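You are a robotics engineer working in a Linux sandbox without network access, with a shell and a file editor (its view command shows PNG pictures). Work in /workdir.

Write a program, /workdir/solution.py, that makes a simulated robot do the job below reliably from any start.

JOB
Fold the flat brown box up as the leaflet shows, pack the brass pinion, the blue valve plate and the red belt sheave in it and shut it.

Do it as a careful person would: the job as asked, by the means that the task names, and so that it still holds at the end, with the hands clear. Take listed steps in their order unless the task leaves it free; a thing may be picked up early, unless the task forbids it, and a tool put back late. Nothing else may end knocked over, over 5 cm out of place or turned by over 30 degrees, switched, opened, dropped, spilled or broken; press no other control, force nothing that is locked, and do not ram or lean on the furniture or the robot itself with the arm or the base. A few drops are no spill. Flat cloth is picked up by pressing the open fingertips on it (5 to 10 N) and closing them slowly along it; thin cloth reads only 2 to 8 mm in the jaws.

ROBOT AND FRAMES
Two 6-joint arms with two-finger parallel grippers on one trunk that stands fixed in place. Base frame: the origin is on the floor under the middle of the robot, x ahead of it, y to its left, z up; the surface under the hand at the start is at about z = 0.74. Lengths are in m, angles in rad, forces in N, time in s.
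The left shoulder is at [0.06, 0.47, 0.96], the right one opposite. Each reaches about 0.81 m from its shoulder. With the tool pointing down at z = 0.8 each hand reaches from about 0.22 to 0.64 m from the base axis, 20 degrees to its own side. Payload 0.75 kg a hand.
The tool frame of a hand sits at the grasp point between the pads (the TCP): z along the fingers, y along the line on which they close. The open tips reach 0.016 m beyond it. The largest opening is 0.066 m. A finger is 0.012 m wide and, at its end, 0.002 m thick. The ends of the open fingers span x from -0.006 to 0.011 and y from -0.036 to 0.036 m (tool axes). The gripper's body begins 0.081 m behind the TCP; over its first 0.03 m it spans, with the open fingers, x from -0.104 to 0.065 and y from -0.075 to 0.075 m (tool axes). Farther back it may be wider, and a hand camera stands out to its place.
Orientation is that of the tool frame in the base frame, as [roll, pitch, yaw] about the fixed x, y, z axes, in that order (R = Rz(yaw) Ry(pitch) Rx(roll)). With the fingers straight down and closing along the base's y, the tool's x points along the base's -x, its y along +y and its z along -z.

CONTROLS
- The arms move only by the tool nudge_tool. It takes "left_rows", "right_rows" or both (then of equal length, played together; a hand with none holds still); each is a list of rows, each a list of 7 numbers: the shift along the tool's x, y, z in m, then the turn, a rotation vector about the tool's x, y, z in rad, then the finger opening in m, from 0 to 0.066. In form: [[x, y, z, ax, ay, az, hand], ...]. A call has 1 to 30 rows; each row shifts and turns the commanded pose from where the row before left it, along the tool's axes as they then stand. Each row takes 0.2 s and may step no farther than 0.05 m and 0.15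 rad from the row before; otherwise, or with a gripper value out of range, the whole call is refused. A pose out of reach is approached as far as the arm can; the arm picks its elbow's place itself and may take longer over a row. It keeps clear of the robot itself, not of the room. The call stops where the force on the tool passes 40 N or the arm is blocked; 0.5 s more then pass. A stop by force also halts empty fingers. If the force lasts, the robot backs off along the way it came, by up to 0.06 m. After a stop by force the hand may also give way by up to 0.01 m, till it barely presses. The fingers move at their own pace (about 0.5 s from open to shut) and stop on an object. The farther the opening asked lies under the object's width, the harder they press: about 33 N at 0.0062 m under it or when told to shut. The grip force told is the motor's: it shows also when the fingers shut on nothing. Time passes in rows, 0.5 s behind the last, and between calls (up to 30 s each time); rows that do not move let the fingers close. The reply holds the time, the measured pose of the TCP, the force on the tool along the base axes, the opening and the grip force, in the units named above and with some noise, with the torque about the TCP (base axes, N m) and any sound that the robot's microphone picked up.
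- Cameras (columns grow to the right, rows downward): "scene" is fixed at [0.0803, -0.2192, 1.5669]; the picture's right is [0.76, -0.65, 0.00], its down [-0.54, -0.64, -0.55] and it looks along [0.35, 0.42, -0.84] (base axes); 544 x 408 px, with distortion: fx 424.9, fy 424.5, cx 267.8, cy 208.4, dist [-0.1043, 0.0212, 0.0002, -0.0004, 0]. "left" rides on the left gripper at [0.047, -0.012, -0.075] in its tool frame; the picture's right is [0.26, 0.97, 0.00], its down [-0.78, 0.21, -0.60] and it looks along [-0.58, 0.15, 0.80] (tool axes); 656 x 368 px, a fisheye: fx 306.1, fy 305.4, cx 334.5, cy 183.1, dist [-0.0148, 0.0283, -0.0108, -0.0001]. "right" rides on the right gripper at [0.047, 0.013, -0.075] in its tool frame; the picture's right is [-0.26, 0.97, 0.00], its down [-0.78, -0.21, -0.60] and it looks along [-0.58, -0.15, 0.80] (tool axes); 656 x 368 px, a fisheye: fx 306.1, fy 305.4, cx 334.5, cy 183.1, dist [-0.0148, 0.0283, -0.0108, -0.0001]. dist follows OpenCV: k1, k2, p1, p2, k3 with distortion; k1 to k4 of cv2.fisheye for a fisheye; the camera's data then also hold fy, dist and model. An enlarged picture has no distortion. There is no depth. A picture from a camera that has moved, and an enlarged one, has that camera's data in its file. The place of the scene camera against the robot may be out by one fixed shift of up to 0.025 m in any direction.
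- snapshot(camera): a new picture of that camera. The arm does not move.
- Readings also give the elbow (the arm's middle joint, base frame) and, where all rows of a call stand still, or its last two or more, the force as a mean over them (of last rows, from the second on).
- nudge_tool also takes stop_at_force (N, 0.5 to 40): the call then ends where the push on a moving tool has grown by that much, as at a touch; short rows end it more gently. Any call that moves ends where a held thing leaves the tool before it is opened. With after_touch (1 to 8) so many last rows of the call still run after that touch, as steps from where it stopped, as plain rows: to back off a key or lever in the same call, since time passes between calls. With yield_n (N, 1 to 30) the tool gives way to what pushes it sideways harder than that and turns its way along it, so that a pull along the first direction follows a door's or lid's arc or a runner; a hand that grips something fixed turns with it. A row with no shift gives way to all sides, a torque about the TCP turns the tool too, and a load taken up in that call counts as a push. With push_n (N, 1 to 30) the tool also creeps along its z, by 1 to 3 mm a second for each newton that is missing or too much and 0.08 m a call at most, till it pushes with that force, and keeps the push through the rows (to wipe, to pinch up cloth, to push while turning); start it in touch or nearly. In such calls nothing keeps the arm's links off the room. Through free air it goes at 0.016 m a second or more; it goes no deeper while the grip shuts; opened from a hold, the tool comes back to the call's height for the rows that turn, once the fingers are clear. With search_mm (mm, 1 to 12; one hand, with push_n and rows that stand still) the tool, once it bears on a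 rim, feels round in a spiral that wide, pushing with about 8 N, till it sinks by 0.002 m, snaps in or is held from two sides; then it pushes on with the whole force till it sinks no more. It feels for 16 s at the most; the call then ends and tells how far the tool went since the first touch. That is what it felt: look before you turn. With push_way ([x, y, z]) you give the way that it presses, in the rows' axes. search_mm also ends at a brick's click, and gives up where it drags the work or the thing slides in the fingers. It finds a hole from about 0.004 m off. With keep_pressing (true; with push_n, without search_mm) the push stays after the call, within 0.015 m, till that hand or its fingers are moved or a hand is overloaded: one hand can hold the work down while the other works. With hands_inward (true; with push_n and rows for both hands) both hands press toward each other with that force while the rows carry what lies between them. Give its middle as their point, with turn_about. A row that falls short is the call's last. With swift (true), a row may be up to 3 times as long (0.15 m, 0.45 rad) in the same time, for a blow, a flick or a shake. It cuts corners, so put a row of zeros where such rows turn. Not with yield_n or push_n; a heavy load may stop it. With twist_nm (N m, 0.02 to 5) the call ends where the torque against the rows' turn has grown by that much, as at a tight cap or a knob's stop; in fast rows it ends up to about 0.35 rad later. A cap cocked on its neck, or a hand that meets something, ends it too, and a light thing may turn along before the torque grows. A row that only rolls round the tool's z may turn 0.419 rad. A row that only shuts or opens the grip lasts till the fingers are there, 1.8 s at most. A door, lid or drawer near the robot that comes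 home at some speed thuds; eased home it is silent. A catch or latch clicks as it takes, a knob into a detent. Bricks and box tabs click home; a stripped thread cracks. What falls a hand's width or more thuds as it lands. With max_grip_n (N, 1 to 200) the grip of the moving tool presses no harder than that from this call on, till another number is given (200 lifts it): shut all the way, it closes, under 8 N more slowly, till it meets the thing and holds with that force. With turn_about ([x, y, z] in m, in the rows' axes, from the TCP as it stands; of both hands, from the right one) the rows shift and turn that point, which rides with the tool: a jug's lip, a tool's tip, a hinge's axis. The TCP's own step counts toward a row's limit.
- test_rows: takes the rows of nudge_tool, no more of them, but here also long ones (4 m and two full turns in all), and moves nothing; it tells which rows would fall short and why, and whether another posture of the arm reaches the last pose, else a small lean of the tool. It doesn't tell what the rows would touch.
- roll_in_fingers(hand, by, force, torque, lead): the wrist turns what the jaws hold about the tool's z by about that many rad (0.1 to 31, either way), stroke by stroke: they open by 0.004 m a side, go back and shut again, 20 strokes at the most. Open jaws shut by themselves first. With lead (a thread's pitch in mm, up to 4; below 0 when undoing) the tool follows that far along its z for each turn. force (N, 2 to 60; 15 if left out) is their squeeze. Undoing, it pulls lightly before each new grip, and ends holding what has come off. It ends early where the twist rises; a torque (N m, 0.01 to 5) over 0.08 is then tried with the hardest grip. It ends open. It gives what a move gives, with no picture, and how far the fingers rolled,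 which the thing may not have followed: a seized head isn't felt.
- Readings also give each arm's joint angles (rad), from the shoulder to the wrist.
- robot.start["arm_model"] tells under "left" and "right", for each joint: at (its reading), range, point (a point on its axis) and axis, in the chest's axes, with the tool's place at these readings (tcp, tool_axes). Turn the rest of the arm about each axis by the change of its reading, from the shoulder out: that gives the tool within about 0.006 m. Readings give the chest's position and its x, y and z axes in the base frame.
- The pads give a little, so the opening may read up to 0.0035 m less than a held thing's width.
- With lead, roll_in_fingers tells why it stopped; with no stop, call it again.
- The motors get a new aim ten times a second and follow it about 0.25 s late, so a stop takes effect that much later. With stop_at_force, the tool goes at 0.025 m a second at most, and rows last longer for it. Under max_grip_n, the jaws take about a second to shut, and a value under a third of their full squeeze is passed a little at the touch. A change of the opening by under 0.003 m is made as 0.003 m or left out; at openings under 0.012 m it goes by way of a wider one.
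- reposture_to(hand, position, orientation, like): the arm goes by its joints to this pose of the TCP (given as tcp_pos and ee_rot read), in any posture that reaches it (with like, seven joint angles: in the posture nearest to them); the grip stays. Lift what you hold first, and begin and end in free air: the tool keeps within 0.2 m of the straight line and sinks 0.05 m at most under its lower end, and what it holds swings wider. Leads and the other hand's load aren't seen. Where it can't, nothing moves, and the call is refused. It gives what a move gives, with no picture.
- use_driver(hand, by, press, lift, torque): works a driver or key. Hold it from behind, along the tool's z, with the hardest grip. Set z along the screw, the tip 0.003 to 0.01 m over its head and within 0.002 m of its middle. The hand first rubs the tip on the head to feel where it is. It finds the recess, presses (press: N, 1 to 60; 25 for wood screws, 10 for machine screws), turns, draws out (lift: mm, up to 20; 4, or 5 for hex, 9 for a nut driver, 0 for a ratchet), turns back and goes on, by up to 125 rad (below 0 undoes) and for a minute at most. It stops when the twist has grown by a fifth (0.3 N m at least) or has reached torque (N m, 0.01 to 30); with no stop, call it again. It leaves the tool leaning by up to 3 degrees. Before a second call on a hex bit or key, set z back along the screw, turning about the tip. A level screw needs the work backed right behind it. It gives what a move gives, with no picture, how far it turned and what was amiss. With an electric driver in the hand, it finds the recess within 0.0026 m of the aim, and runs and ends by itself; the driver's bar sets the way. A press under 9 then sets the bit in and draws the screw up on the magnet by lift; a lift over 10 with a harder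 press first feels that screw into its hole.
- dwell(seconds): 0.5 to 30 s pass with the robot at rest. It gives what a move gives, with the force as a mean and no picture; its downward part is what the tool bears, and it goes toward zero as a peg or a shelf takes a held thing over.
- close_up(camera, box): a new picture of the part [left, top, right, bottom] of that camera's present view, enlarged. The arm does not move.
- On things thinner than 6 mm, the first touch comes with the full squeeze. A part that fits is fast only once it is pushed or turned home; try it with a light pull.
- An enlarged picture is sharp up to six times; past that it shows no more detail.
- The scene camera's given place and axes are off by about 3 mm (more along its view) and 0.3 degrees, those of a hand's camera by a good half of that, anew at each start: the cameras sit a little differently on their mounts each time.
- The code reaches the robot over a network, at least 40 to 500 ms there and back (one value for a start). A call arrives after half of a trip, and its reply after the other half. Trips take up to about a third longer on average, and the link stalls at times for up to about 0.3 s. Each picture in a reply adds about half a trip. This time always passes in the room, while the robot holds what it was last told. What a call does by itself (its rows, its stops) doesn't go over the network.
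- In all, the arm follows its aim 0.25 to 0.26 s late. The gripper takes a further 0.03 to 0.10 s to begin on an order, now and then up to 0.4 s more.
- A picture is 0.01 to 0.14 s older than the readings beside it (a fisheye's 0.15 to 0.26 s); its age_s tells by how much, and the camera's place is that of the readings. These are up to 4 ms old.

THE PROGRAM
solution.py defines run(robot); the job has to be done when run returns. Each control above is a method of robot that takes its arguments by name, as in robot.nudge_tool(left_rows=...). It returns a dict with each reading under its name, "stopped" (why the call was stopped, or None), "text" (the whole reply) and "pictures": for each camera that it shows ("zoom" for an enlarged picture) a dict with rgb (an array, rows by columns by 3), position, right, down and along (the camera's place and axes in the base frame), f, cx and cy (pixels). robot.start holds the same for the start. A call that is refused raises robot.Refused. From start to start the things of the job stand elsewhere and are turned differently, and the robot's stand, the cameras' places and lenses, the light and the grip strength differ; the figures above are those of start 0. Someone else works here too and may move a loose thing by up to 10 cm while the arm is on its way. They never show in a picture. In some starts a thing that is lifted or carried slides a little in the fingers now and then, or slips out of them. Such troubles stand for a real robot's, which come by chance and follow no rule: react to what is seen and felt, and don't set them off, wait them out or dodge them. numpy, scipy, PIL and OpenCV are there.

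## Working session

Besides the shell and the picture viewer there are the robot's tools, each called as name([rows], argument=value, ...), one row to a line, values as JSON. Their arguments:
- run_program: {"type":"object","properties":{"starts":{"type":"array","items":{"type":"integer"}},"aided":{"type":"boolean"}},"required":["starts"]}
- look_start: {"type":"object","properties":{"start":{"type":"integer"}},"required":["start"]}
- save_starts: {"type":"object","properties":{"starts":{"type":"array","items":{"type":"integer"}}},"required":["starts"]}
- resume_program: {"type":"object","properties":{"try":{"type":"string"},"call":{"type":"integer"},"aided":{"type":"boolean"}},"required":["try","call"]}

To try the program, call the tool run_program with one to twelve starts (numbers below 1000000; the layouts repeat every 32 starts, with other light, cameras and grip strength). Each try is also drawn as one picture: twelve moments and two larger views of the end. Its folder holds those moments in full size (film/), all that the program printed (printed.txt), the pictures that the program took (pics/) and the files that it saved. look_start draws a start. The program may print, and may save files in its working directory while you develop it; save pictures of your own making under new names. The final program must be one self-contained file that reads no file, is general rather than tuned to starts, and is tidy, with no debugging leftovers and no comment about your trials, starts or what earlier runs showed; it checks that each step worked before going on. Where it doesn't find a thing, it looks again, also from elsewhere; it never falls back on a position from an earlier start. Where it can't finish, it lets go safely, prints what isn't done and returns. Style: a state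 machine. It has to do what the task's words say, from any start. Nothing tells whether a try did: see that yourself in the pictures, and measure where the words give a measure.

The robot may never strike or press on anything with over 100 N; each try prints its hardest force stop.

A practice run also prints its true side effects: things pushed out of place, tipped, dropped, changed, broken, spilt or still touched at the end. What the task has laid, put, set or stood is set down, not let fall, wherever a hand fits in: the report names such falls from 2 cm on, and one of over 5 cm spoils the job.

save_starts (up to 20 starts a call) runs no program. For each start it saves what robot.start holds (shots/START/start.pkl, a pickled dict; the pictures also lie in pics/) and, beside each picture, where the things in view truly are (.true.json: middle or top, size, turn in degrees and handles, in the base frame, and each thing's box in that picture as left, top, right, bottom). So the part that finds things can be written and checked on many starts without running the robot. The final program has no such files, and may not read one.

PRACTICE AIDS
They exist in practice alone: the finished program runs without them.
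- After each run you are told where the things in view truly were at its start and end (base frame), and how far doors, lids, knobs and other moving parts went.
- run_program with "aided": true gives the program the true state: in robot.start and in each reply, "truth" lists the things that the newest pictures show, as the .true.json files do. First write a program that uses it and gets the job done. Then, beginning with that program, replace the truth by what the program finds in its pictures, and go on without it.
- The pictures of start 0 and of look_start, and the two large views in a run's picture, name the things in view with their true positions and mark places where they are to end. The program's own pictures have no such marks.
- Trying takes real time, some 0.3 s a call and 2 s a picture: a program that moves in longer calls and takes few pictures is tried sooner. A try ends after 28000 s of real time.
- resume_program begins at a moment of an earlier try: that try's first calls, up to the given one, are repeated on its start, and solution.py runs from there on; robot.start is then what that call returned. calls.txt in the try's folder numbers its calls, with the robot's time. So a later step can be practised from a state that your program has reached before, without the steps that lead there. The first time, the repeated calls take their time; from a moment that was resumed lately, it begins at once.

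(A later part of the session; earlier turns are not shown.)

View /tmp/m.png

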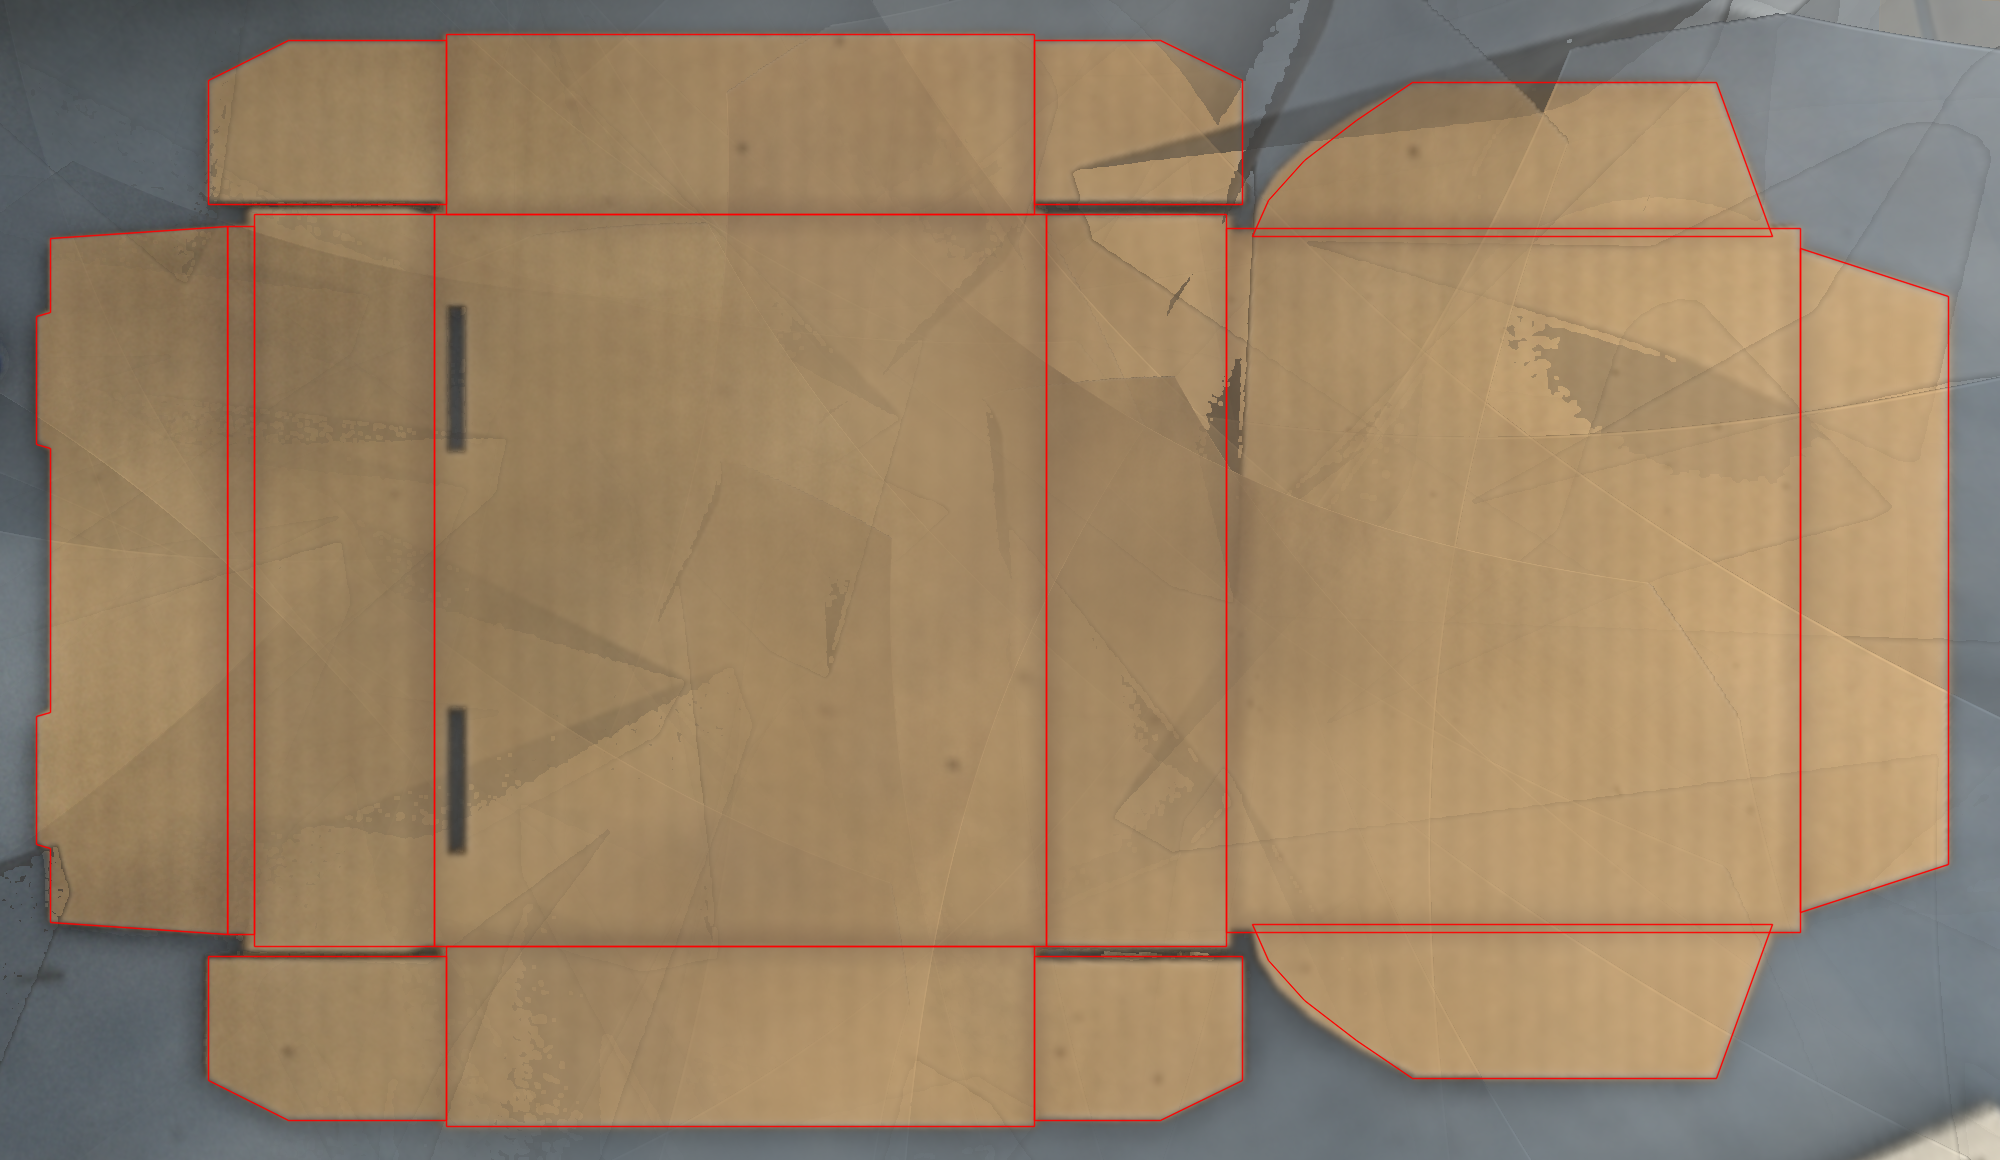

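```bash
cd /workdir; ls; ls dev runs; cat dev/lib0.py dev/cam0.py dev/kin0.py dev/box0.py dev/fit0.py; cat solution.py | tail -80
```

```text
dev
pics
runs
shots
solution.py
start0
dev:
box0.py
cam0.py
fit0.py
kin0.py
lib0.py
mont.py

runs:
002_start2
003_start2
004_start2
005_start14
006_start14
007_start7
008_start7
009_start7
010_start7
011_start7
012_start14
013_start14
import numpy as np, pickle
from scipy.spatial.transform import Rotation as Rot, Slerp
np.set_printoptions(precision=4, suppress=True, linewidth=200)
def eul(e): return Rot.from_euler('xyz', e).as_matrix()
def rv(v): return Rot.from_rotvec(v).as_matrix()
def logm(R): return Rot.from_matrix(R).as_rotvec()
def Rz(a): return rv([0,0,a])
DOWN=np.diag([-1.,1,-1])
class Bot:
    def __init__(s, robot):
        s.r=robot; s.last=robot.start; s.cmd={}; s.log=[]
        for h in ('left','right'):
            s.cmd[h]=[*s.meas(h), s.last[h+'_gripper_width']]
    def meas(s,h):
        return np.array(s.last[h+'_tcp_pos']), eul(s.last[h+'_ee_rot'])
    def rows(s,h,path):
        p,R,g=s.cmd[h]; out=[]
        for q,Q,g in path:
            out.append([*map(float,R.T@(q-p)),*map(float,logm(R.T@Q)),float(np.clip(g,0,0.066))]); p,R=q,Q
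        return out
    def line(s,h,q,Q=None,g=None,step=0.03,ang=0.13,n=None,frm=None):
        p,R,g0=frm or s.cmd[h]; q=np.array(q,float); Q=R if Q is None else Q; g=g0 if g is None else g
        w=logm(R.T@Q)
        n=n or max(1,int(np.ceil(max(np.linalg.norm(q-p)/step,np.linalg.norm(w)/ang))))
        return [(p+(q-p)*k/n,R@rv(w*k/n),g) for k in range(1,n+1)]
    def play(s,left=None,right=None,quiet=False,**kw):
        P={h:list(p) for h,p in (('left',left),('right',right)) if p}
        n=max(map(len,P.values()))
        for h in P: P[h]+= [P[h][-1]]*(n-len(P[h]))
        for i in range(0,n,30):
            r=s.r.nudge_tool(**{h+'_rows':s.rows(h,P[h][i:i+30]) for h in P},**kw); s.last=r
            for h in P: s.cmd[h]=list(P[h][i:i+30][-1])
            if r['stopped']:
                print('STOPPED',r['stopped']); break
        if not quiet:
            for h in P: s.show(h)
        return r
    def show(s,h):
        p,R=s.meas(h); c=s.cmd[h]
        print(f"t={s.last['clock']} {h} p={p} err_mm={np.round((p-c[0])*1000,1)} rot_deg={np.round(np.degrees(logm(R@c[1].T)),1)} F={s.last[h+'_contact_force']} w={s.last[h+'_gripper_width']} q={s.last[h+'_joint angles']}")
def truth(r): return {t['name'].replace('flat brown box ',''):t for t in r['truth']}
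def angles(r):
    T=truth(r); B=T.get('flat brown box',{})
    ab=lambda n:''.join(w[0] for w in n.split()).upper()
    return f"box {B.get('centre')} yaw {B.get('yaw')} tilt {B.get('tilt')} | "+' '.join(f"{ab(n)}={t['now']:.0f}" for n,t in sorted(T.items()) if 'now' in t)
def toolR(z,y):
    z=np.array(z,float); z/=np.linalg.norm(z); y=np.array(y,float); y=y-z*(y@z); y/=np.linalg.norm(y)
    return np.stack([np.cross(y,z),y,z],1)
import numpy as np, json, cv2
from PIL import Image
def load(path):
    d=json.load(open(path[:-4]+'.json')); d['rgb']=np.array(Image.open(path).convert('RGB'))
    for k in ('position','right','down','along'): d[k]=np.array(d[k])
    return d
def proj_cam(d,c):
    x,y,z=c[...,0],c[...,1],c[...,2]; m=d.get('model')
    if m=='fisheye':
        r=np.hypot(x,y)+1e-12; t=np.arctan2(r,z); k=d['dist']; t2=t*t
        s=t*(1+t2*(k[0]+t2*(k[1]+t2*(k[2]+t2*k[3]))))/r; a,b=x*s,y*s
    else:
        a,b=x/z,y/z
        if m=='radial':
            k=d['dist']; r2=a*a+b*b; s=1+r2*(k[0]+r2*(k[1]+r2*k[4]))
            a,b=a*s+2*k[2]*a*b+k[3]*(r2+2*a*a), b*s+k[2]*(r2+2*b*b)+2*k[3]*a*b
    return np.stack([d['f']*a+d['cx'],d.get('fy',d['f'])*b+d['cy']],-1)
def proj(d,P):
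    return proj_cam(d,(P-d['position'])@np.stack([d['right'],d['down'],d['along']],1))
L1, BEND, L2, L3 = 0.30586, 0.1961, 0.300, 0.1997
SIGN = {'left': np.array([-1,1,1,-1,1,-1.]), 'right': np.ones(6)}
SHOULDER = {'left': np.array([0.06,0.47,0.96]), 'right': np.array([0.06,-0.47,0.96])}
QLO=np.array([-3.05,-1.81,0.035,-3.05,-1.83,-3.05]); QHI=np.array([3.05,1.22,3.10,3.05,2.19,3.05])
def rz(a): c,s=np.cos(a),np.sin(a); return np.array([[c,-s,0],[s,c,0],[0,0,1.]])
def ry(a): c,s=np.cos(a),np.sin(a); return np.array([[c,0,s],[0,1.,0],[-s,0,c]])
def qread(r,h): q=r[h+'_joint angles']; return np.array(q[:2]+q[3:])*SIGN[h]
def fk(h,q,full=False):
    A=rz(q[0]); e=SHOULDER[h]+A@ry(q[1]+BEND)[:,2]*L1; B=A@ry(q[1]+q[2]); w=e+B[:,2]*L2
    C=B@rz(q[3]); R=C@ry(q[4])@rz(q[5]); p=w+R[:,2]*L3
    if not full: return p,R
    ax=np.array([[0,0,1.],A[:,1],A[:,1],B[:,2],C[:,1],R[:,2]]); pt=np.array([SHOULDER[h],SHOULDER[h],e,w,w,w])
    return p,R,np.vstack([np.cross(ax,p-pt).T,ax.T]),e,w
def wrap(a): return (a+np.pi)%(2*np.pi)-np.pi
def ik(h,p,R,near=None):
    d=p-R[:,2]*L3-SHOULDER[h]; D=np.linalg.norm(d); c=(D*D-L1*L1-L2*L2)/(2*L1*L2)
    if c>1: return None
    e=np.arccos(c); q1=np.arctan2(d[1],d[0]); q2=np.arctan2(np.hypot(d[0],d[1]),d[2])-np.arctan2(L2*np.sin(e),L1+L2*c)-BEND; q3=e+BEND
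    M=(rz(q1)@ry(q2+q3)).T@R
    q=np.array([q1,q2,q3,np.arctan2(M[1,2],M[0,2]),np.arccos(np.clip(M[2,2],-1,1)),np.arctan2(M[2,1],-M[2,0])])
    if near is not None:
        f=q.copy(); f[3]+=np.pi; f[4]*=-1; f[5]+=np.pi
        q,f=[near+wrap(x-near) for x in (q,f)]
        if np.abs(f-near).sum()<np.abs(q-near).sum(): q=f
    return q
HALF = 0.0015
def _mirror(poly): return [(-u, v) for u, v in poly[::-1]]
_SIDE = [(91.5,-73.5),(136.5,-73.5),(136.5,73.5),(91.5,73.5)]
_FEAR = [(94,-73.5),(94,-133),(125,-133),(135,-113),(135,-73.5)]
_BEAR = [(94,73.5),(135,73.5),(135,105),(125,125.5),(94,125.5)]
_WING = [(86,128),(95,132),(105,141),(115,154),(124.5,168),(124.5,244),(86,258)]
PANELS = {
 'base': (None, None, None, [(-91.5,-76.5),(91.5,-76.5),(91.5,76.5),(-91.5,76.5)]),
 'RS': ('base', (91.5,0), (0,-1), _SIDE), 'LS': ('base', (-91.5,0), (0,1), _mirror(_SIDE)),
 'RFE': ('RS', (0,-73.5), (-1,0), _FEAR), 'LFE': ('LS', (0,-73.5), (-1,0), _mirror(_FEAR)),
 'RBE': ('RS', (0,73.5), (1,0), _BEAR), 'LBE': ('LS', (0,73.5), (1,0), _mirror(_BEAR)),
 'FW': ('base', (0,-76.5), (-1,0), [(-91.5,-121.5),(91.5,-121.5),(91.5,-76.5),(-91.5,-76.5)]),
 'WT': ('FW', (0,-121.5), (-1,0), [(-88.5,-128.2),(88.5,-128.2),(88.5,-121.5),(-88.5,-121.5)]),
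 'IW': ('WT', (0,-128.2), (-1,0), [(-85.5,-172.5),(-67,-172.5),(-66,-176),(-34,-176),(-33,-172.5),(33,-172.5),(34,-176),(66,-176),(67,-172.5),(85.5,-172.5),(88.5,-128.2),(-88.5,-128.2)]),
 'BW': ('base', (0,76.5), (1,0), [(-91.5,76.5),(91.5,76.5),(91.5,121.5),(-91.5,121.5)]),
 'L': ('BW', (0,121.5), (1,0), [(-88,121.5),(88,121.5),(88,265),(-88,265)]),
 'RLW': ('L', (86,0), (0,-1), _WING), 'LLW': ('L', (-86,0), (0,1), _mirror(_WING)),
 'LF': ('L', (0,265), (1,0), [(-83,265),(83,265),(71,302),(-71,302)]),
}
import sys; sys.path.insert(0,'/workdir/dev')
for f in ('lib0','cam0','kin0','box0'): exec(open(f'/workdir/dev/{f}.py').read())
from scipy.ndimage import map_coordinates, distance_transform_edt
def outline():
    P=[];N=[]
    polys=[np.array(p[3],float) for p in PANELS.values()]
    for po in polys:
        for a,b in zip(po,np.roll(po,-1,0)):
            L=np.linalg.norm(b-a); t=(b-a)/L; n=np.array([t[1],-t[0]])
            for s in np.arange(2,L-1.9,3):
                p=a+t*s
                if any(cv2.pointPolygonTest(o.astype(np.float32),tuple(map(float,p+n*k)),False)>=0 for o in polys for k in (1,4)): continue
                P.append(p);N.append(n)
    return np.c_[np.array(P)/1000,np.zeros(len(P))],np.c_[N,np.zeros(len(N))]
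OP,ON=outline()
def fit(d,R,t,rng=(30,30,20,12,6,3,3,2)):
    # R,t: box->camera
    im=d['rgb'].astype(np.float32); f=cv2.GaussianBlur(im[...,0]-im[...,2],(0,0),0.7); br=cv2.GaussianBlur(im.mean(2),(0,0),0.7); ch=f/(br+10)
    for rg in rng:
        cam=-R.T@t
        P=OP.copy(); P[:,2]=np.where(((cam-P)*ON).sum(1)>0,-HALF,HALF)
        C=P@R.T+t; px=proj_cam(d,C); J=np.stack([(proj_cam(d,C+e*1e-5)-px)/1e-5 for e in np.eye(3)],2)
        tg=np.einsum('nij,nj->ni',J,np.cross([0,0,1],ON)@R.T); n=np.c_[tg[:,1],-tg[:,0]]; n/=np.linalg.norm(n,axis=1)[:,None]
        n*=np.sign((np.einsum('nij,nj->ni',J,ON@R.T)*n).sum(1))[:,None]
        s=np.arange(-rg-3,rg+3.1,0.5); X=px[:,None]+s[None,:,None]*n[:,None]
        S=lambda im: map_coordinates(im,[X[...,1],X[...,0]],order=1,cval=np.nan)
        F,Bq,Cq=S(f),S(br),S(ch)
        g=F[:,5:-7]-F[:,7:-5]; ok=(Cq[:,:-12]>0.3)&(Cq[:,12:]<0.1)&(Bq[:,12:]>50)
        g0=np.nan_to_num(g); g=np.where(ok,g0,0); k=np.clip(g.argmax(1),1,g.shape[1]-2); i=np.arange(len(k))
        a,b,c=g0[i,k-1],g0[i,k],g0[i,k+1]; e=s[6:-6][k]+0.25*np.clip((a-c)/(a-2*b+c-1e-6),-1,1)
        v=(g[i,k]>8)&(C[:,2]>0.02)
        Jn=np.einsum('ni,nij->nj',n,J); A=np.c_[Jn,np.cross(C,Jn)][v]; e=e[v]; dx=np.zeros(6)
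        for it in range(6):
            r=e-A@dx; sg=max(0.3,1.5*np.median(np.abs(r))) if len(r) else 1; w=1/(1+(r/sg/1.5)**2)/sg**2
            H=A.T@(A*w[:,None]); dx=np.linalg.solve(H+np.diag([1e4]*3+[400]*3),A.T@(w*e))
        R=rv(dx[3:])@R; t=rv(dx[3:])@t+dx[:3]
    return R,t,len(e),np.median(np.abs(r)),np.linalg.inv(H+np.eye(6))
def angles(r):
    T=truth(r); B=T.get('flat brown box',{})
    ab=lambda n:''.join(w[0] for w in n.split()).upper()
    return f"box {B.get('centre')} yaw {B.get('yaw')} tilt {B.get('tilt')} | "+' '.join(f"{ab(n)}={t['now']:.0f}" for n,t in sorted(T.items()) if 'now' in t)
def toolR(z,y):
    z=np.array(z,float); z/=np.linalg.norm(z); y=np.array(y,float); y=y-z*(y@z); y/=np.linalg.norm(y)
    return np.stack([np.cross(y,z),y,z],1)
import numpy as np, json, cv2
from PIL import Image
def load(path):
    d=json.load(open(path[:-4]+'.json')); d['rgb']=np.array(Image.open(path).convert('RGB'))
    for k in ('position','right','down','along'): d[k]=np.array(d[k])
    return d
def proj_cam(d,c):
    x,y,z=c[...,0],c[...,1],c[...,2]; m=d.get('model')
    if m=='fisheye':
        r=np.hypot(x,y)+1e-12; t=np.arctan2(r,z); k=d['dist']; t2=t*t
        s=t*(1+t2*(k[0]+t2*(k[1]+t2*(k[2]+t2*k[3]))))/r; a,b=x*s,y*s
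    else:
        a,b=x/z,y/z
        if m=='radial':
            k=d['dist']; r2=a*a+b*b; s=1+r2*(k[0]+r2*(k[1]+r2*k[4]))
            a,b=a*s+2*k[2]*a*b+k[3]*(r2+2*a*a), b*s+k[2]*(r2+2*b*b)+2*k[3]*a*b
    return np.stack([d['f']*a+d['cx'],d.get('fy',d['f'])*b+d['cy']],-1)
def proj(d,P):
    return proj_cam(d,(P-d['position'])@np.stack([d['right'],d['down'],d['along']],1))
L1, BEND, L2, L3 = 0.30586, 0.1961, 0.300, 0.1997
SIGN = {'left': np.array([-1,1,1,-1,1,-1.]), 'right': np.ones(6)}
SHOULDER = {'left': np.array([0.06,0.47,0.96]), 'right': np.array([0.06,-0.47,0.96])}
QLO=np.array([-3.05,-1.81,0.035,-3.05,-1.83,-3.05]); QHI=np.array([3.05,1.22,3.10,3.05,2.19,3.05])
def rz(a): c,s=np.cos(a),np.sin(a); return np.array([[c,-s,0],[s,c,0],[0,0,1.]])
def ry(a): c,s=np.cos(a),np.sin(a); return np.array([[c,0,s],[0,1.,0],[-s,0,c]])
def qread(r,h): q=r[h+'_joint angles']; return np.array(q[:2]+q[3:])*SIGN[h]
def fk(h,q,full=False):
    A=rz(q[0]); e=SHOULDER[h]+A@ry(q[1]+BEND)[:,2]*L1; B=A@ry(q[1]+q[2]); w=e+B[:,2]*L2
    C=B@rz(q[3]); R=C@ry(q[4])@rz(q[5]); p=w+R[:,2]*L3
    if not full: return p,R
    ax=np.array([[0,0,1.],A[:,1],A[:,1],B[:,2],C[:,1],R[:,2]]); pt=np.array([SHOULDER[h],SHOULDER[h],e,w,w,w])
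    return p,R,np.vstack([np.cross(ax,p-pt).T,ax.T]),e,w
def wrap(a): return (a+np.pi)%(2*np.pi)-np.pi
def ik(h,p,R,near=None):
    d=p-R[:,2]*L3-SHOULDER[h]; D=np.linalg.norm(d); c=(D*D-L1*L1-L2*L2)/(2*L1*L2)
    if c>1: return None
    e=np.arccos(c); q1=np.arctan2(d[1],d[0]); q2=np.arctan2(np.hypot(d[0],d[1]),d[2])-np.arctan2(L2*np.sin(e),L1+L2*c)-BEND; q3=e+BEND
    M=(rz(q1)@ry(q2+q3)).T@R
    q=np.array([q1,q2,q3,np.arctan2(M[1,2],M[0,2]),np.arccos(np.clip(M[2,2],-1,1)),np.arctan2(M[2,1],-M[2,0])])
    if near is not None:
        f=q.copy(); f[3]+=np.pi; f[4]*=-1; f[5]+=np.pi
        q,f=[near+wrap(x-near) for x in (q,f)]
        if np.abs(f-near).sum()<np.abs(q-near).sum(): q=f
    return q
def run(robot):
    b=Bot(robot); T=truth(robot.start); B=T['flat brown box']; c=np.array(B['centre']); c[2]=0.74; a=np.radians(B['yaw']); A=Rz(a)
    for h in ('left','right'):
        q=qread(robot.start,h); p,R=fk(h,q); print(p-b.meas(h)[0],logm(R.T@b.meas(h)[1]),ik(h,*b.meas(h))-q)
    for x in (0.20,0.23,0.26,0.29):
        for nm,R in (('cam',DOWN),('rail',rz(1.57)@DOWN)):
            path=b.line('left',[x,0.12,0.98],R,n=1); path+=b.line('left',[x,0.12,0.76],R,n=22,frm=path[-1])
            print(x,nm,robot.test_rows(left_rows=b.rows('left',path))['text'][:230])
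    rng=np.random.default_rng(1); L=[]
    for h,o in (('left','right'),('right','left')):
        sg=1 if h=='left' else -1
        b.play(**{o:b.line(o,[0.3,-0.38*sg,1.02],DOWN,0.066)},quiet=True)
        k=0
        while k<24:
            p=c+A@[rng.uniform(-0.06,0.1),rng.uniform(-0.13,0.13)+0.03*sg,rng.uniform(0.06,0.2)]
            az=np.arctan2(*(p-SHOULDER[h])[1::-1])
            R=rz(az)@rv([rng.uniform(-0.6,0.6),rng.uniform(-0.6,0.2),0])@rz(rng.uniform(-1.8,1.8))@DOWN
            path=b.line(h,p,R); q=qread(b.last,h); ok=True; qs=[]
            for pp,RR,g in path:
                q=ik(h,pp,RR,q)
                if q is None or q[2]<0.6 or q[4]<0.3 or abs(q[5])>2.9 or q[4]>2.1: ok=False; break
                qs.append(q)
            if not ok or len(path)<3: continue
            r=b.play(**{h:path},quiet=True); k+=1
            if 'reach' in r['text']: print(r['text'][-300:])
            r2=robot.dwell(seconds=0.5); s=robot.snapshot(camera=h)
            L.append(dict(h=h,qs=qs,r={k:v for k,v in r.items() if k!='truth'},r2={k:v for k,v in r2.items() if k!='truth'},pic=s['pictures'][h]))
    pickle.dump(L,open('cal.pkl','wb'))
    print(angles(r))
```

View /workdir/start0/pics/000_scene.png

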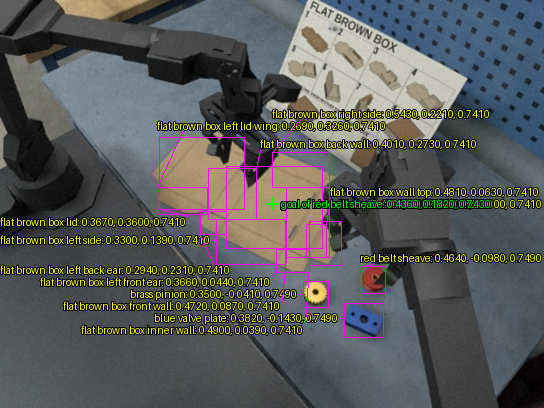

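```bash
cd /workdir; ls runs/002_start2 runs/002_start2/pics runs/003_start2/pics runs/004_start2/pics | head -120; cat shots/0/pics/*scene.true.json | head -150
```

```text
runs/002_start2:
calls.txt
film
film.png
pics
printed.txt
solution.py

runs/002_start2/pics:
000_left.json
000_left.png
000_right.json
000_right.png
000_scene.json
000_scene.png
001_zoom.json
001_zoom.png
002_zoom.json
002_zoom.png
003_zoom.json
003_zoom.png
004_zoom.json
004_zoom.png
005_zoom.json
005_zoom.png
006_zoom.json
006_zoom.png

runs/003_start2/pics:
000_left.json
000_left.png
000_right.json
000_right.png
000_scene.json
000_scene.png
032_left.json
032_left.png
033_zoom.json
033_zoom.png
034_zoom.json
034_zoom.png
038_left.json
038_left.png
039_zoom.json
039_zoom.png
040_zoom.json
040_zoom.png
044_left.json
044_left.png
045_zoom.json
045_zoom.png
046_zoom.json
046_zoom.png
050_left.json
050_left.png
051_zoom.json
051_zoom.png
052_zoom.json
052_zoom.png
053_zoom.json
053_zoom.png
054_zoom.json
054_zoom.png
055_zoom.json
055_zoom.png
056_zoom.json
056_zoom.png
057_zoom.json
057_zoom.png
058_zoom.json
058_zoom.png

runs/004_start2/pics:
000_left.json
000_left.png
000_right.json
000_right.png
000_scene.json
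000_scene.png
003_zoom.json
003_zoom.png
004_zoom.json
004_zoom.png
005_left.json
005_left.png
009_zoom.json
009_zoom.png
010_zoom.json
010_zoom.png
011_left.json
011_left.png
015_zoom.json
015_zoom.png
016_zoom.json
016_zoom.png
018_left.json
018_left.png
022_zoom.json
022_zoom.png
023_zoom.json
023_zoom.png
024_left.json
024_left.png
{"time_s": 0.0, "things": [{"name": "flat brown box", "centre": [0.436, 0.18, 0.741], "size": [0.183, 0.153, 0.003], "yaw": 21.0, "tilt": 0, "foot_top_z": [0.74, 0.743], "box": [226, 166, 322, 248]}, {"name": "brass pinion", "centre": [0.35, -0.041, 0.749], "size": [0.047, 0.047, 0.018], "yaw": -85.0, "tilt": 0, "foot_top_z": [0.74, 0.758], "box": [303, 281, 328, 307]}, {"name": "flat brown box inside", "top": [0.436, 0.182, 0.743], "size": [0.156, 0.116], "yaw": 21.0}, {"name": "blue valve plate", "centre": [0.382, -0.143, 0.749], "size": [0.066, 0.04, 0.018], "yaw": -67.0, "tilt": 0, "foot_top_z": [0.74, 0.758], "box": [344, 303, 383, 337]}, {"name": "red belt sheave", "centre": [0.464, -0.098, 0.749], "size": [0.05, 0.05, 0.018], "yaw": -1.0, "tilt": 0, "foot_top_z": [0.74, 0.758], "box": [361, 266, 385, 293]}, {"name": "flat brown box left side", "centre": [0.33, 0.139, 0.741], "moves": "turns", "axis": [-0.36, 0.93, 0.0], "pivot": [0.351, 0.147, 0.741], "now": 0.0, "shut_open": [90.0, 0.0], "box": [216, 219, 285, 264]}, {"name": "flat brown box left back ear", "centre": [0.294, 0.231, 0.741], "handles": [[0.296, 0.252, 0.741]], "moves": "turns", "axis": [0.93, 0.36, 0.0], "pivot": [0.303, 0.207, 0.741], "now": 0.0, "shut_open": [90.0, 0.0], "box": [200, 211, 226, 234]}, {"name": "flat brown box left front ear", "centre": [0.366, 0.044, 0.741], "handles": [[0.383, 0.027, 0.741]], "moves": "turns", "axis": [-0.93, -0.36, 0.0], "pivot":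 [0.355, 0.071, 0.741], "now": -0.0, "shut_open": [90.0, 0.0], "box": [276, 249, 309, 272]}, {"name": "flat brown box back wall", "centre": [0.401, 0.273, 0.741], "moves": "turns", "axis": [0.93, 0.36, 0.0], "pivot": [0.409, 0.252, 0.741], "now": -0.0, "shut_open": [90.0, 0.0], "box": [208, 168, 256, 219]}, {"name": "flat brown box front wall", "centre": [0.472, 0.087, 0.741], "moves": "turns", "axis": [-0.93, -0.36, 0.0], "pivot": [0.464, 0.109, 0.741], "now": -0.0, "shut_open": [90.0, 0.0], "box": [286, 187, 329, 257]}, {"name": "flat brown box wall top", "centre": [0.481, 0.063, 0.741], "moves": "turns", "axis": [-0.93, -0.36, 0.0], "pivot": [0.48, 0.067, 0.741], "now": -0.0, "shut_open": [90.0, 0.0], "box": [306, 224, 326, 257]}, {"name": "flat brown box left lid wing", "centre": [0.269, 0.326, 0.741], "handles": [[0.254, 0.331, 0.741]], "moves": "turns", "axis": [-0.36, 0.93, 0.0], "pivot": [0.286, 0.329, 0.741], "now": 0.0, "shut_open": [90.0, 0.0], "box": [157, 187, 207, 214]}, {"name": "flat brown box inner wall", "centre": [0.49, 0.039, 0.741], "handles": [[0.495, 0.026, 0.741]], "moves": "turns", "axis": [-0.93, -0.36, 0.0], "pivot": [0.482, 0.06, 0.741], "now": 0.0, "shut_open": [90.0, 0.0], "box": [309, 221, 341, 265]}, {"name": "flat brown box lid", "centre": [0.367, 0.36, 0.741], "moves": "turns", "axis": [0.93, 0.36, 0.0], "pivot": [0.393, 0.294, 0.741], "now": 0.0, "shut_open": [90.0, 0.0], "box": [159, 137, 244, 209]}, {"name": "flat brown box right side", "centre": [0.543, 0.221, 0.741], "moves": "turns", "axis": [0.36, -0.93, 0.0], "pivot": [0.522, 0.213, 0.741], "now": 0.0, "shut_open": [90.0, 0.0], "box": [272, 152, 329, 187]}, {"name": "flat brown box right back ear", "centre": [0.507, 0.313, 0.741], "handles": [[0.496, 0.329, 0.741]], "moves": "turns",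 "axis": [0.93, 0.36, 0.0], "pivot": [0.517, 0.289, 0.741], "now": 0.0, "shut_open": [90.0, 0.0]}]}
```

```bash
cd /workdir; python3 dev/mont.py 3 0.8 runs/003_start2/pics/05[1-8]_zoom.png; python3 -c "
from PIL import Image; print(Image.open('/tmp/m.png').size)"; cat dev/mont.py; cat /tmp/a.py
```

```text
(1572, 1572)
import sys
from PIL import Image
def mont(files,cols,out='/tmp/m.png',scale=1):
    ims=[Image.open(f).convert('RGB') if isinstance(f,str) else f for f in files]
    if scale!=1: ims=[i.resize((int(i.width*scale),int(i.height*scale)),Image.LANCZOS) for i in ims]
    w=max(i.width for i in ims); h=max(i.height for i in ims)
    W=Image.new('RGB',(w*cols,h*((len(ims)+cols-1)//cols)))
    for k,i in enumerate(ims): W.paste(i,((k%cols)*w,(k//cols)*h))
    W.save(out)
if __name__=='__main__':
    mont(sys.argv[3:],int(sys.argv[1]),scale=float(sys.argv[2]))
exec(open('/workdir/dev/fit0.py').read())
L=pickle.load(open('/workdir/runs/013_start14/cal.pkl','rb'))
A=Rz(np.radians(-7.3)); c=np.array([0.419,0.017,0.7415])
acc=0;cnt=0
V,U=np.meshgrid(np.arange(-185,315,0.25),np.arange(-145,145,0.25)); G=np.stack([U,V,0*U+1.5],-1)/1000
for l in L:
    d=l['pic']; M=np.stack([d['right'],d['down'],d['along']]); M=Rot.from_matrix(M).as_matrix()
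    R,t,n,res,cov=fit(d,M@A,M@(c-d['position'])); l['fit']=(R,t,n,res,cov)
    Mt=R@A.T; pt=c-Mt.T@t; p,Q=np.array(l['r2'][l['h']+'_tcp_pos']),eul(l['r2'][l['h']+'_ee_rot'])
    dR=Mt.T@M; tipe=pt+dR@(p-d['position'])-p
    print(l['h'][0],n,round(res,2),'tcp err',np.round(tipe*1000,1),'rot(tool)',np.round(np.degrees(Q.T@logm(dR)),1),'sd',np.round(np.sqrt(np.diag(cov))[:3].max()*1000,1),np.round(qread(l['r2'],l['h']),1))
    if n>80 and res<0.5:
        C=G@R.T+t; px=proj_cam(d,C).astype(np.float32); im=cv2.remap(d['rgb'],px[...,0],px[...,1],cv2.INTER_CUBIC).astype(np.float32)
        w=(cv2.erode((im.mean(2)>50).astype(np.uint8),np.ones((3,3))))*(np.abs((-R.T@t)[2])/np.linalg.norm(C,axis=2)**2/5)**6
        acc=acc+im*w[...,None]; cnt=cnt+w
pickle.dump(L,open('/tmp/cal14.pkl','wb'))
im=(acc/(cnt[...,None]+1e-12)).astype(np.uint8); cv2.imwrite('/tmp/comp.png',im[...,::-1])
for p in PANELS.values():
    po=np.array(p[3]); cv2.polylines(im,[np.int32(np.c_[po[:,1]+185,po[:,0]+145]*4*16)],True,(255,0,0),1,cv2.LINE_AA,4)
cv2.imwrite('/tmp/m.png',im[...,::-1])
```

View /tmp/m.png

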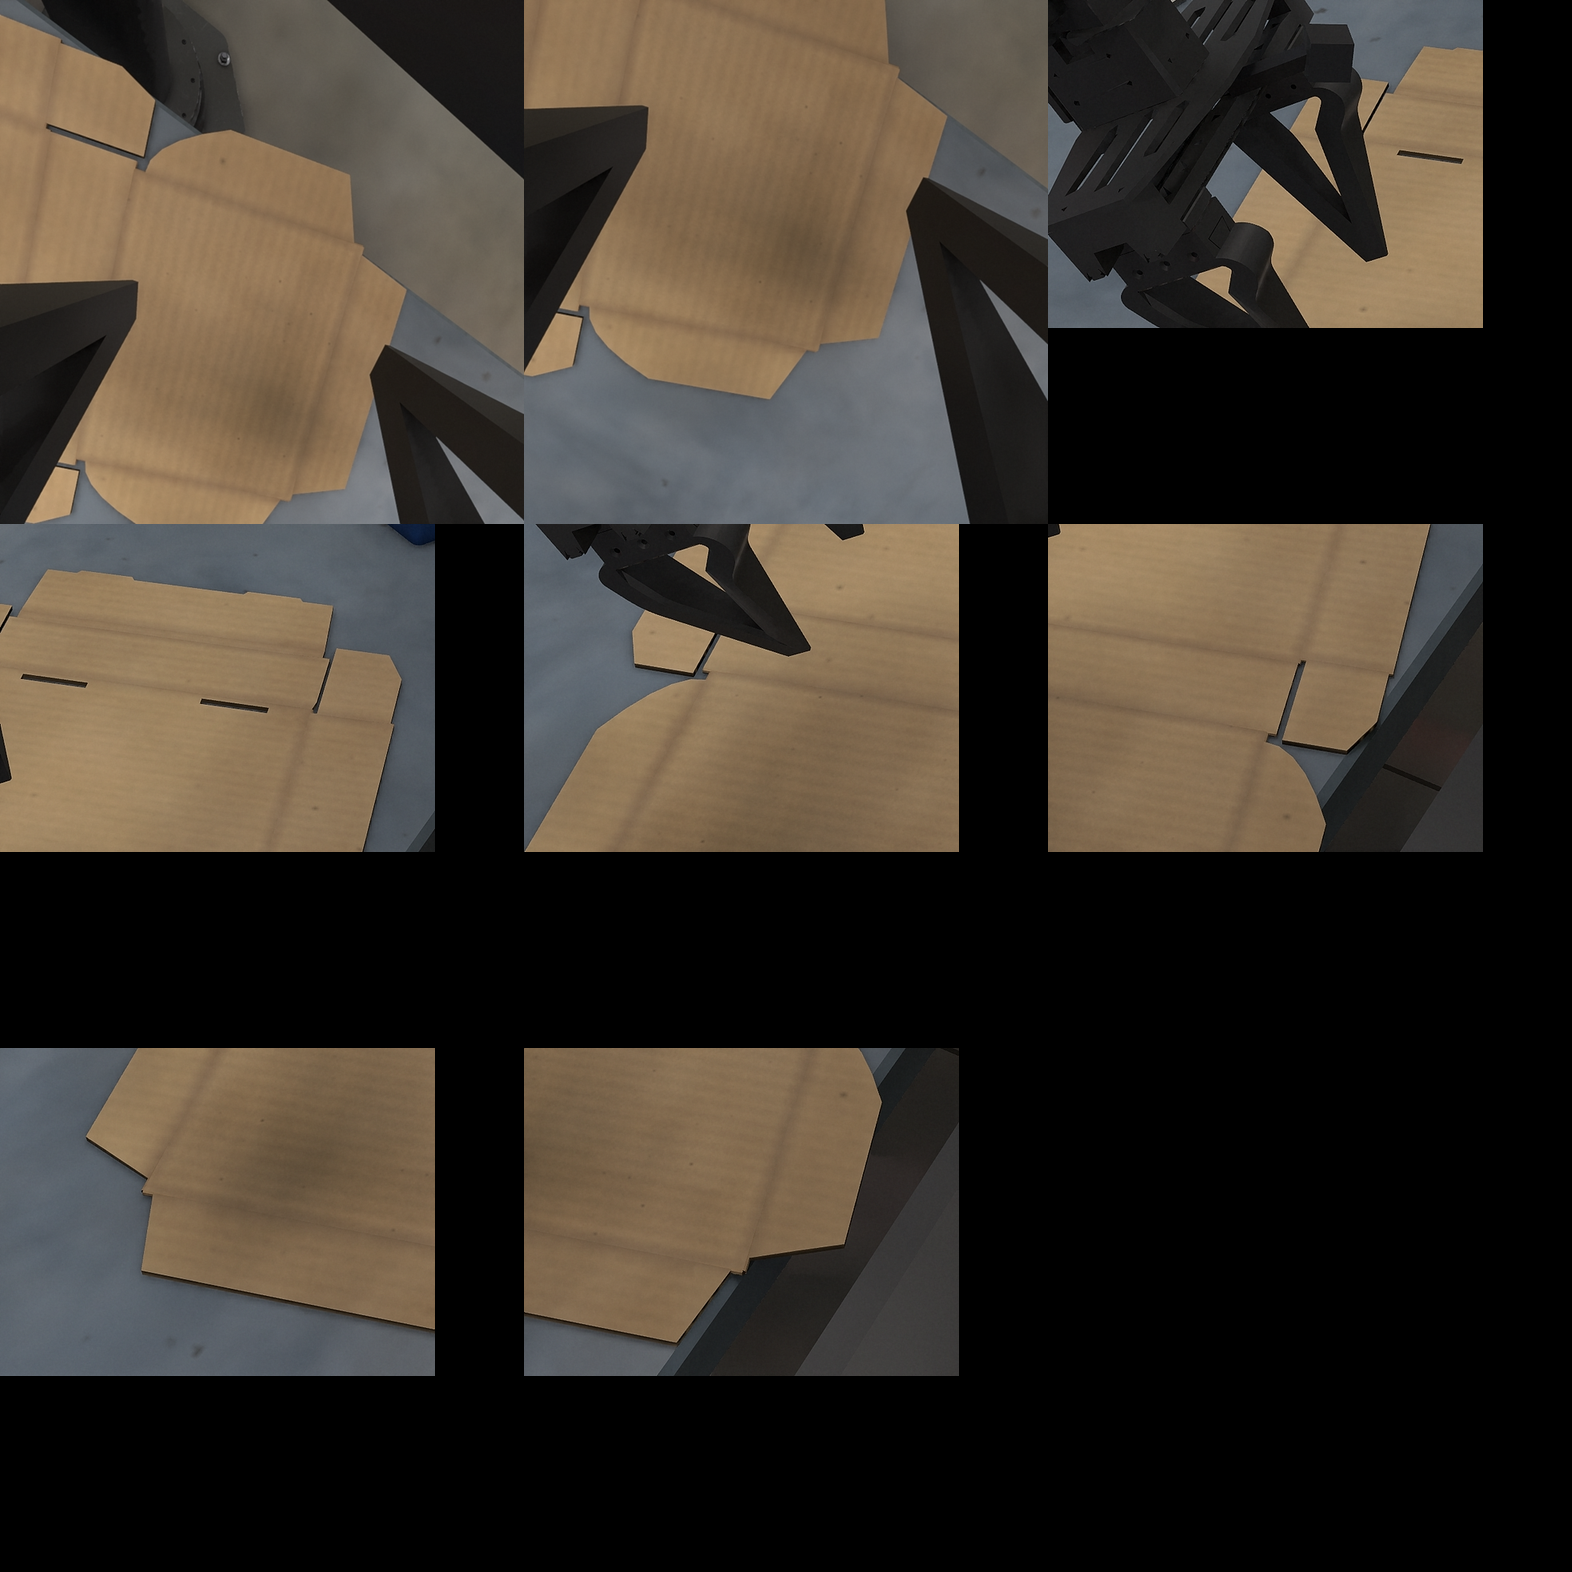

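```bash
cd /workdir; ls runs/004_start2/pics | grep png | tr '\n' ' '; python3 dev/mont.py 4 0.45 runs/004_start2/pics/*_zoom.png runs/002_start2/pics/*_zoom.png
```

```text
000_left.png 000_right.png 000_scene.png 003_zoom.png 004_zoom.png 005_left.png 009_zoom.png 010_zoom.png 011_left.png 015_zoom.png 016_zoom.png 018_left.png 022_zoom.png 023_zoom.png 024_left.png 
```

View /tmp/m.png

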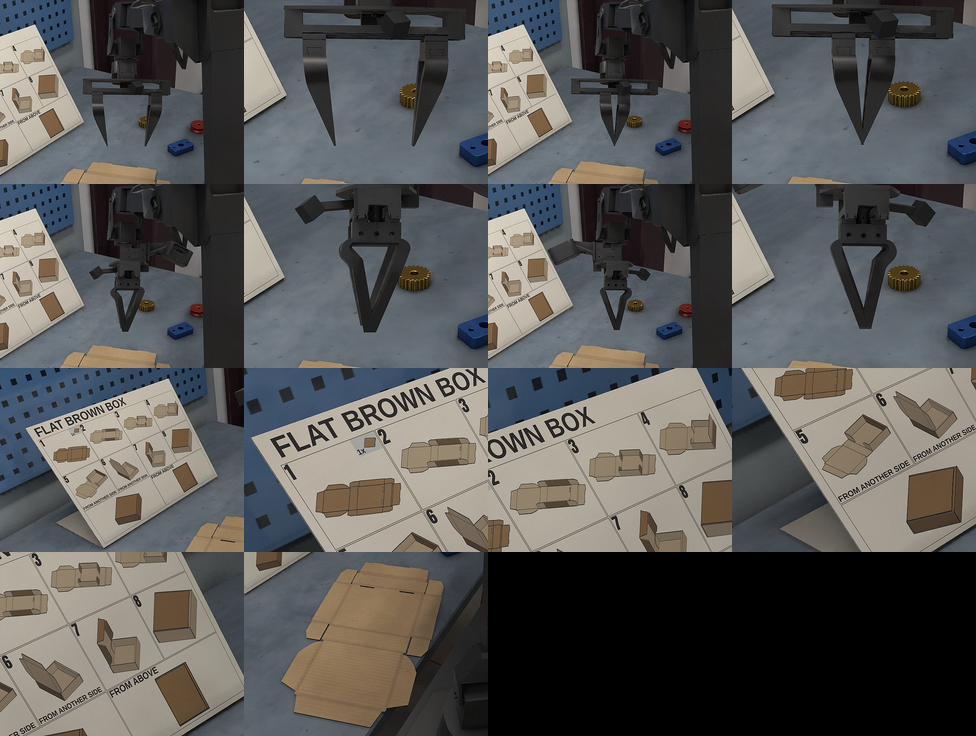

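```bash
cd /workdir; python3 dev/mont.py 2 1.2 runs/002_start2/pics/00[2-5]_zoom.png
```

```text
(no output)
```

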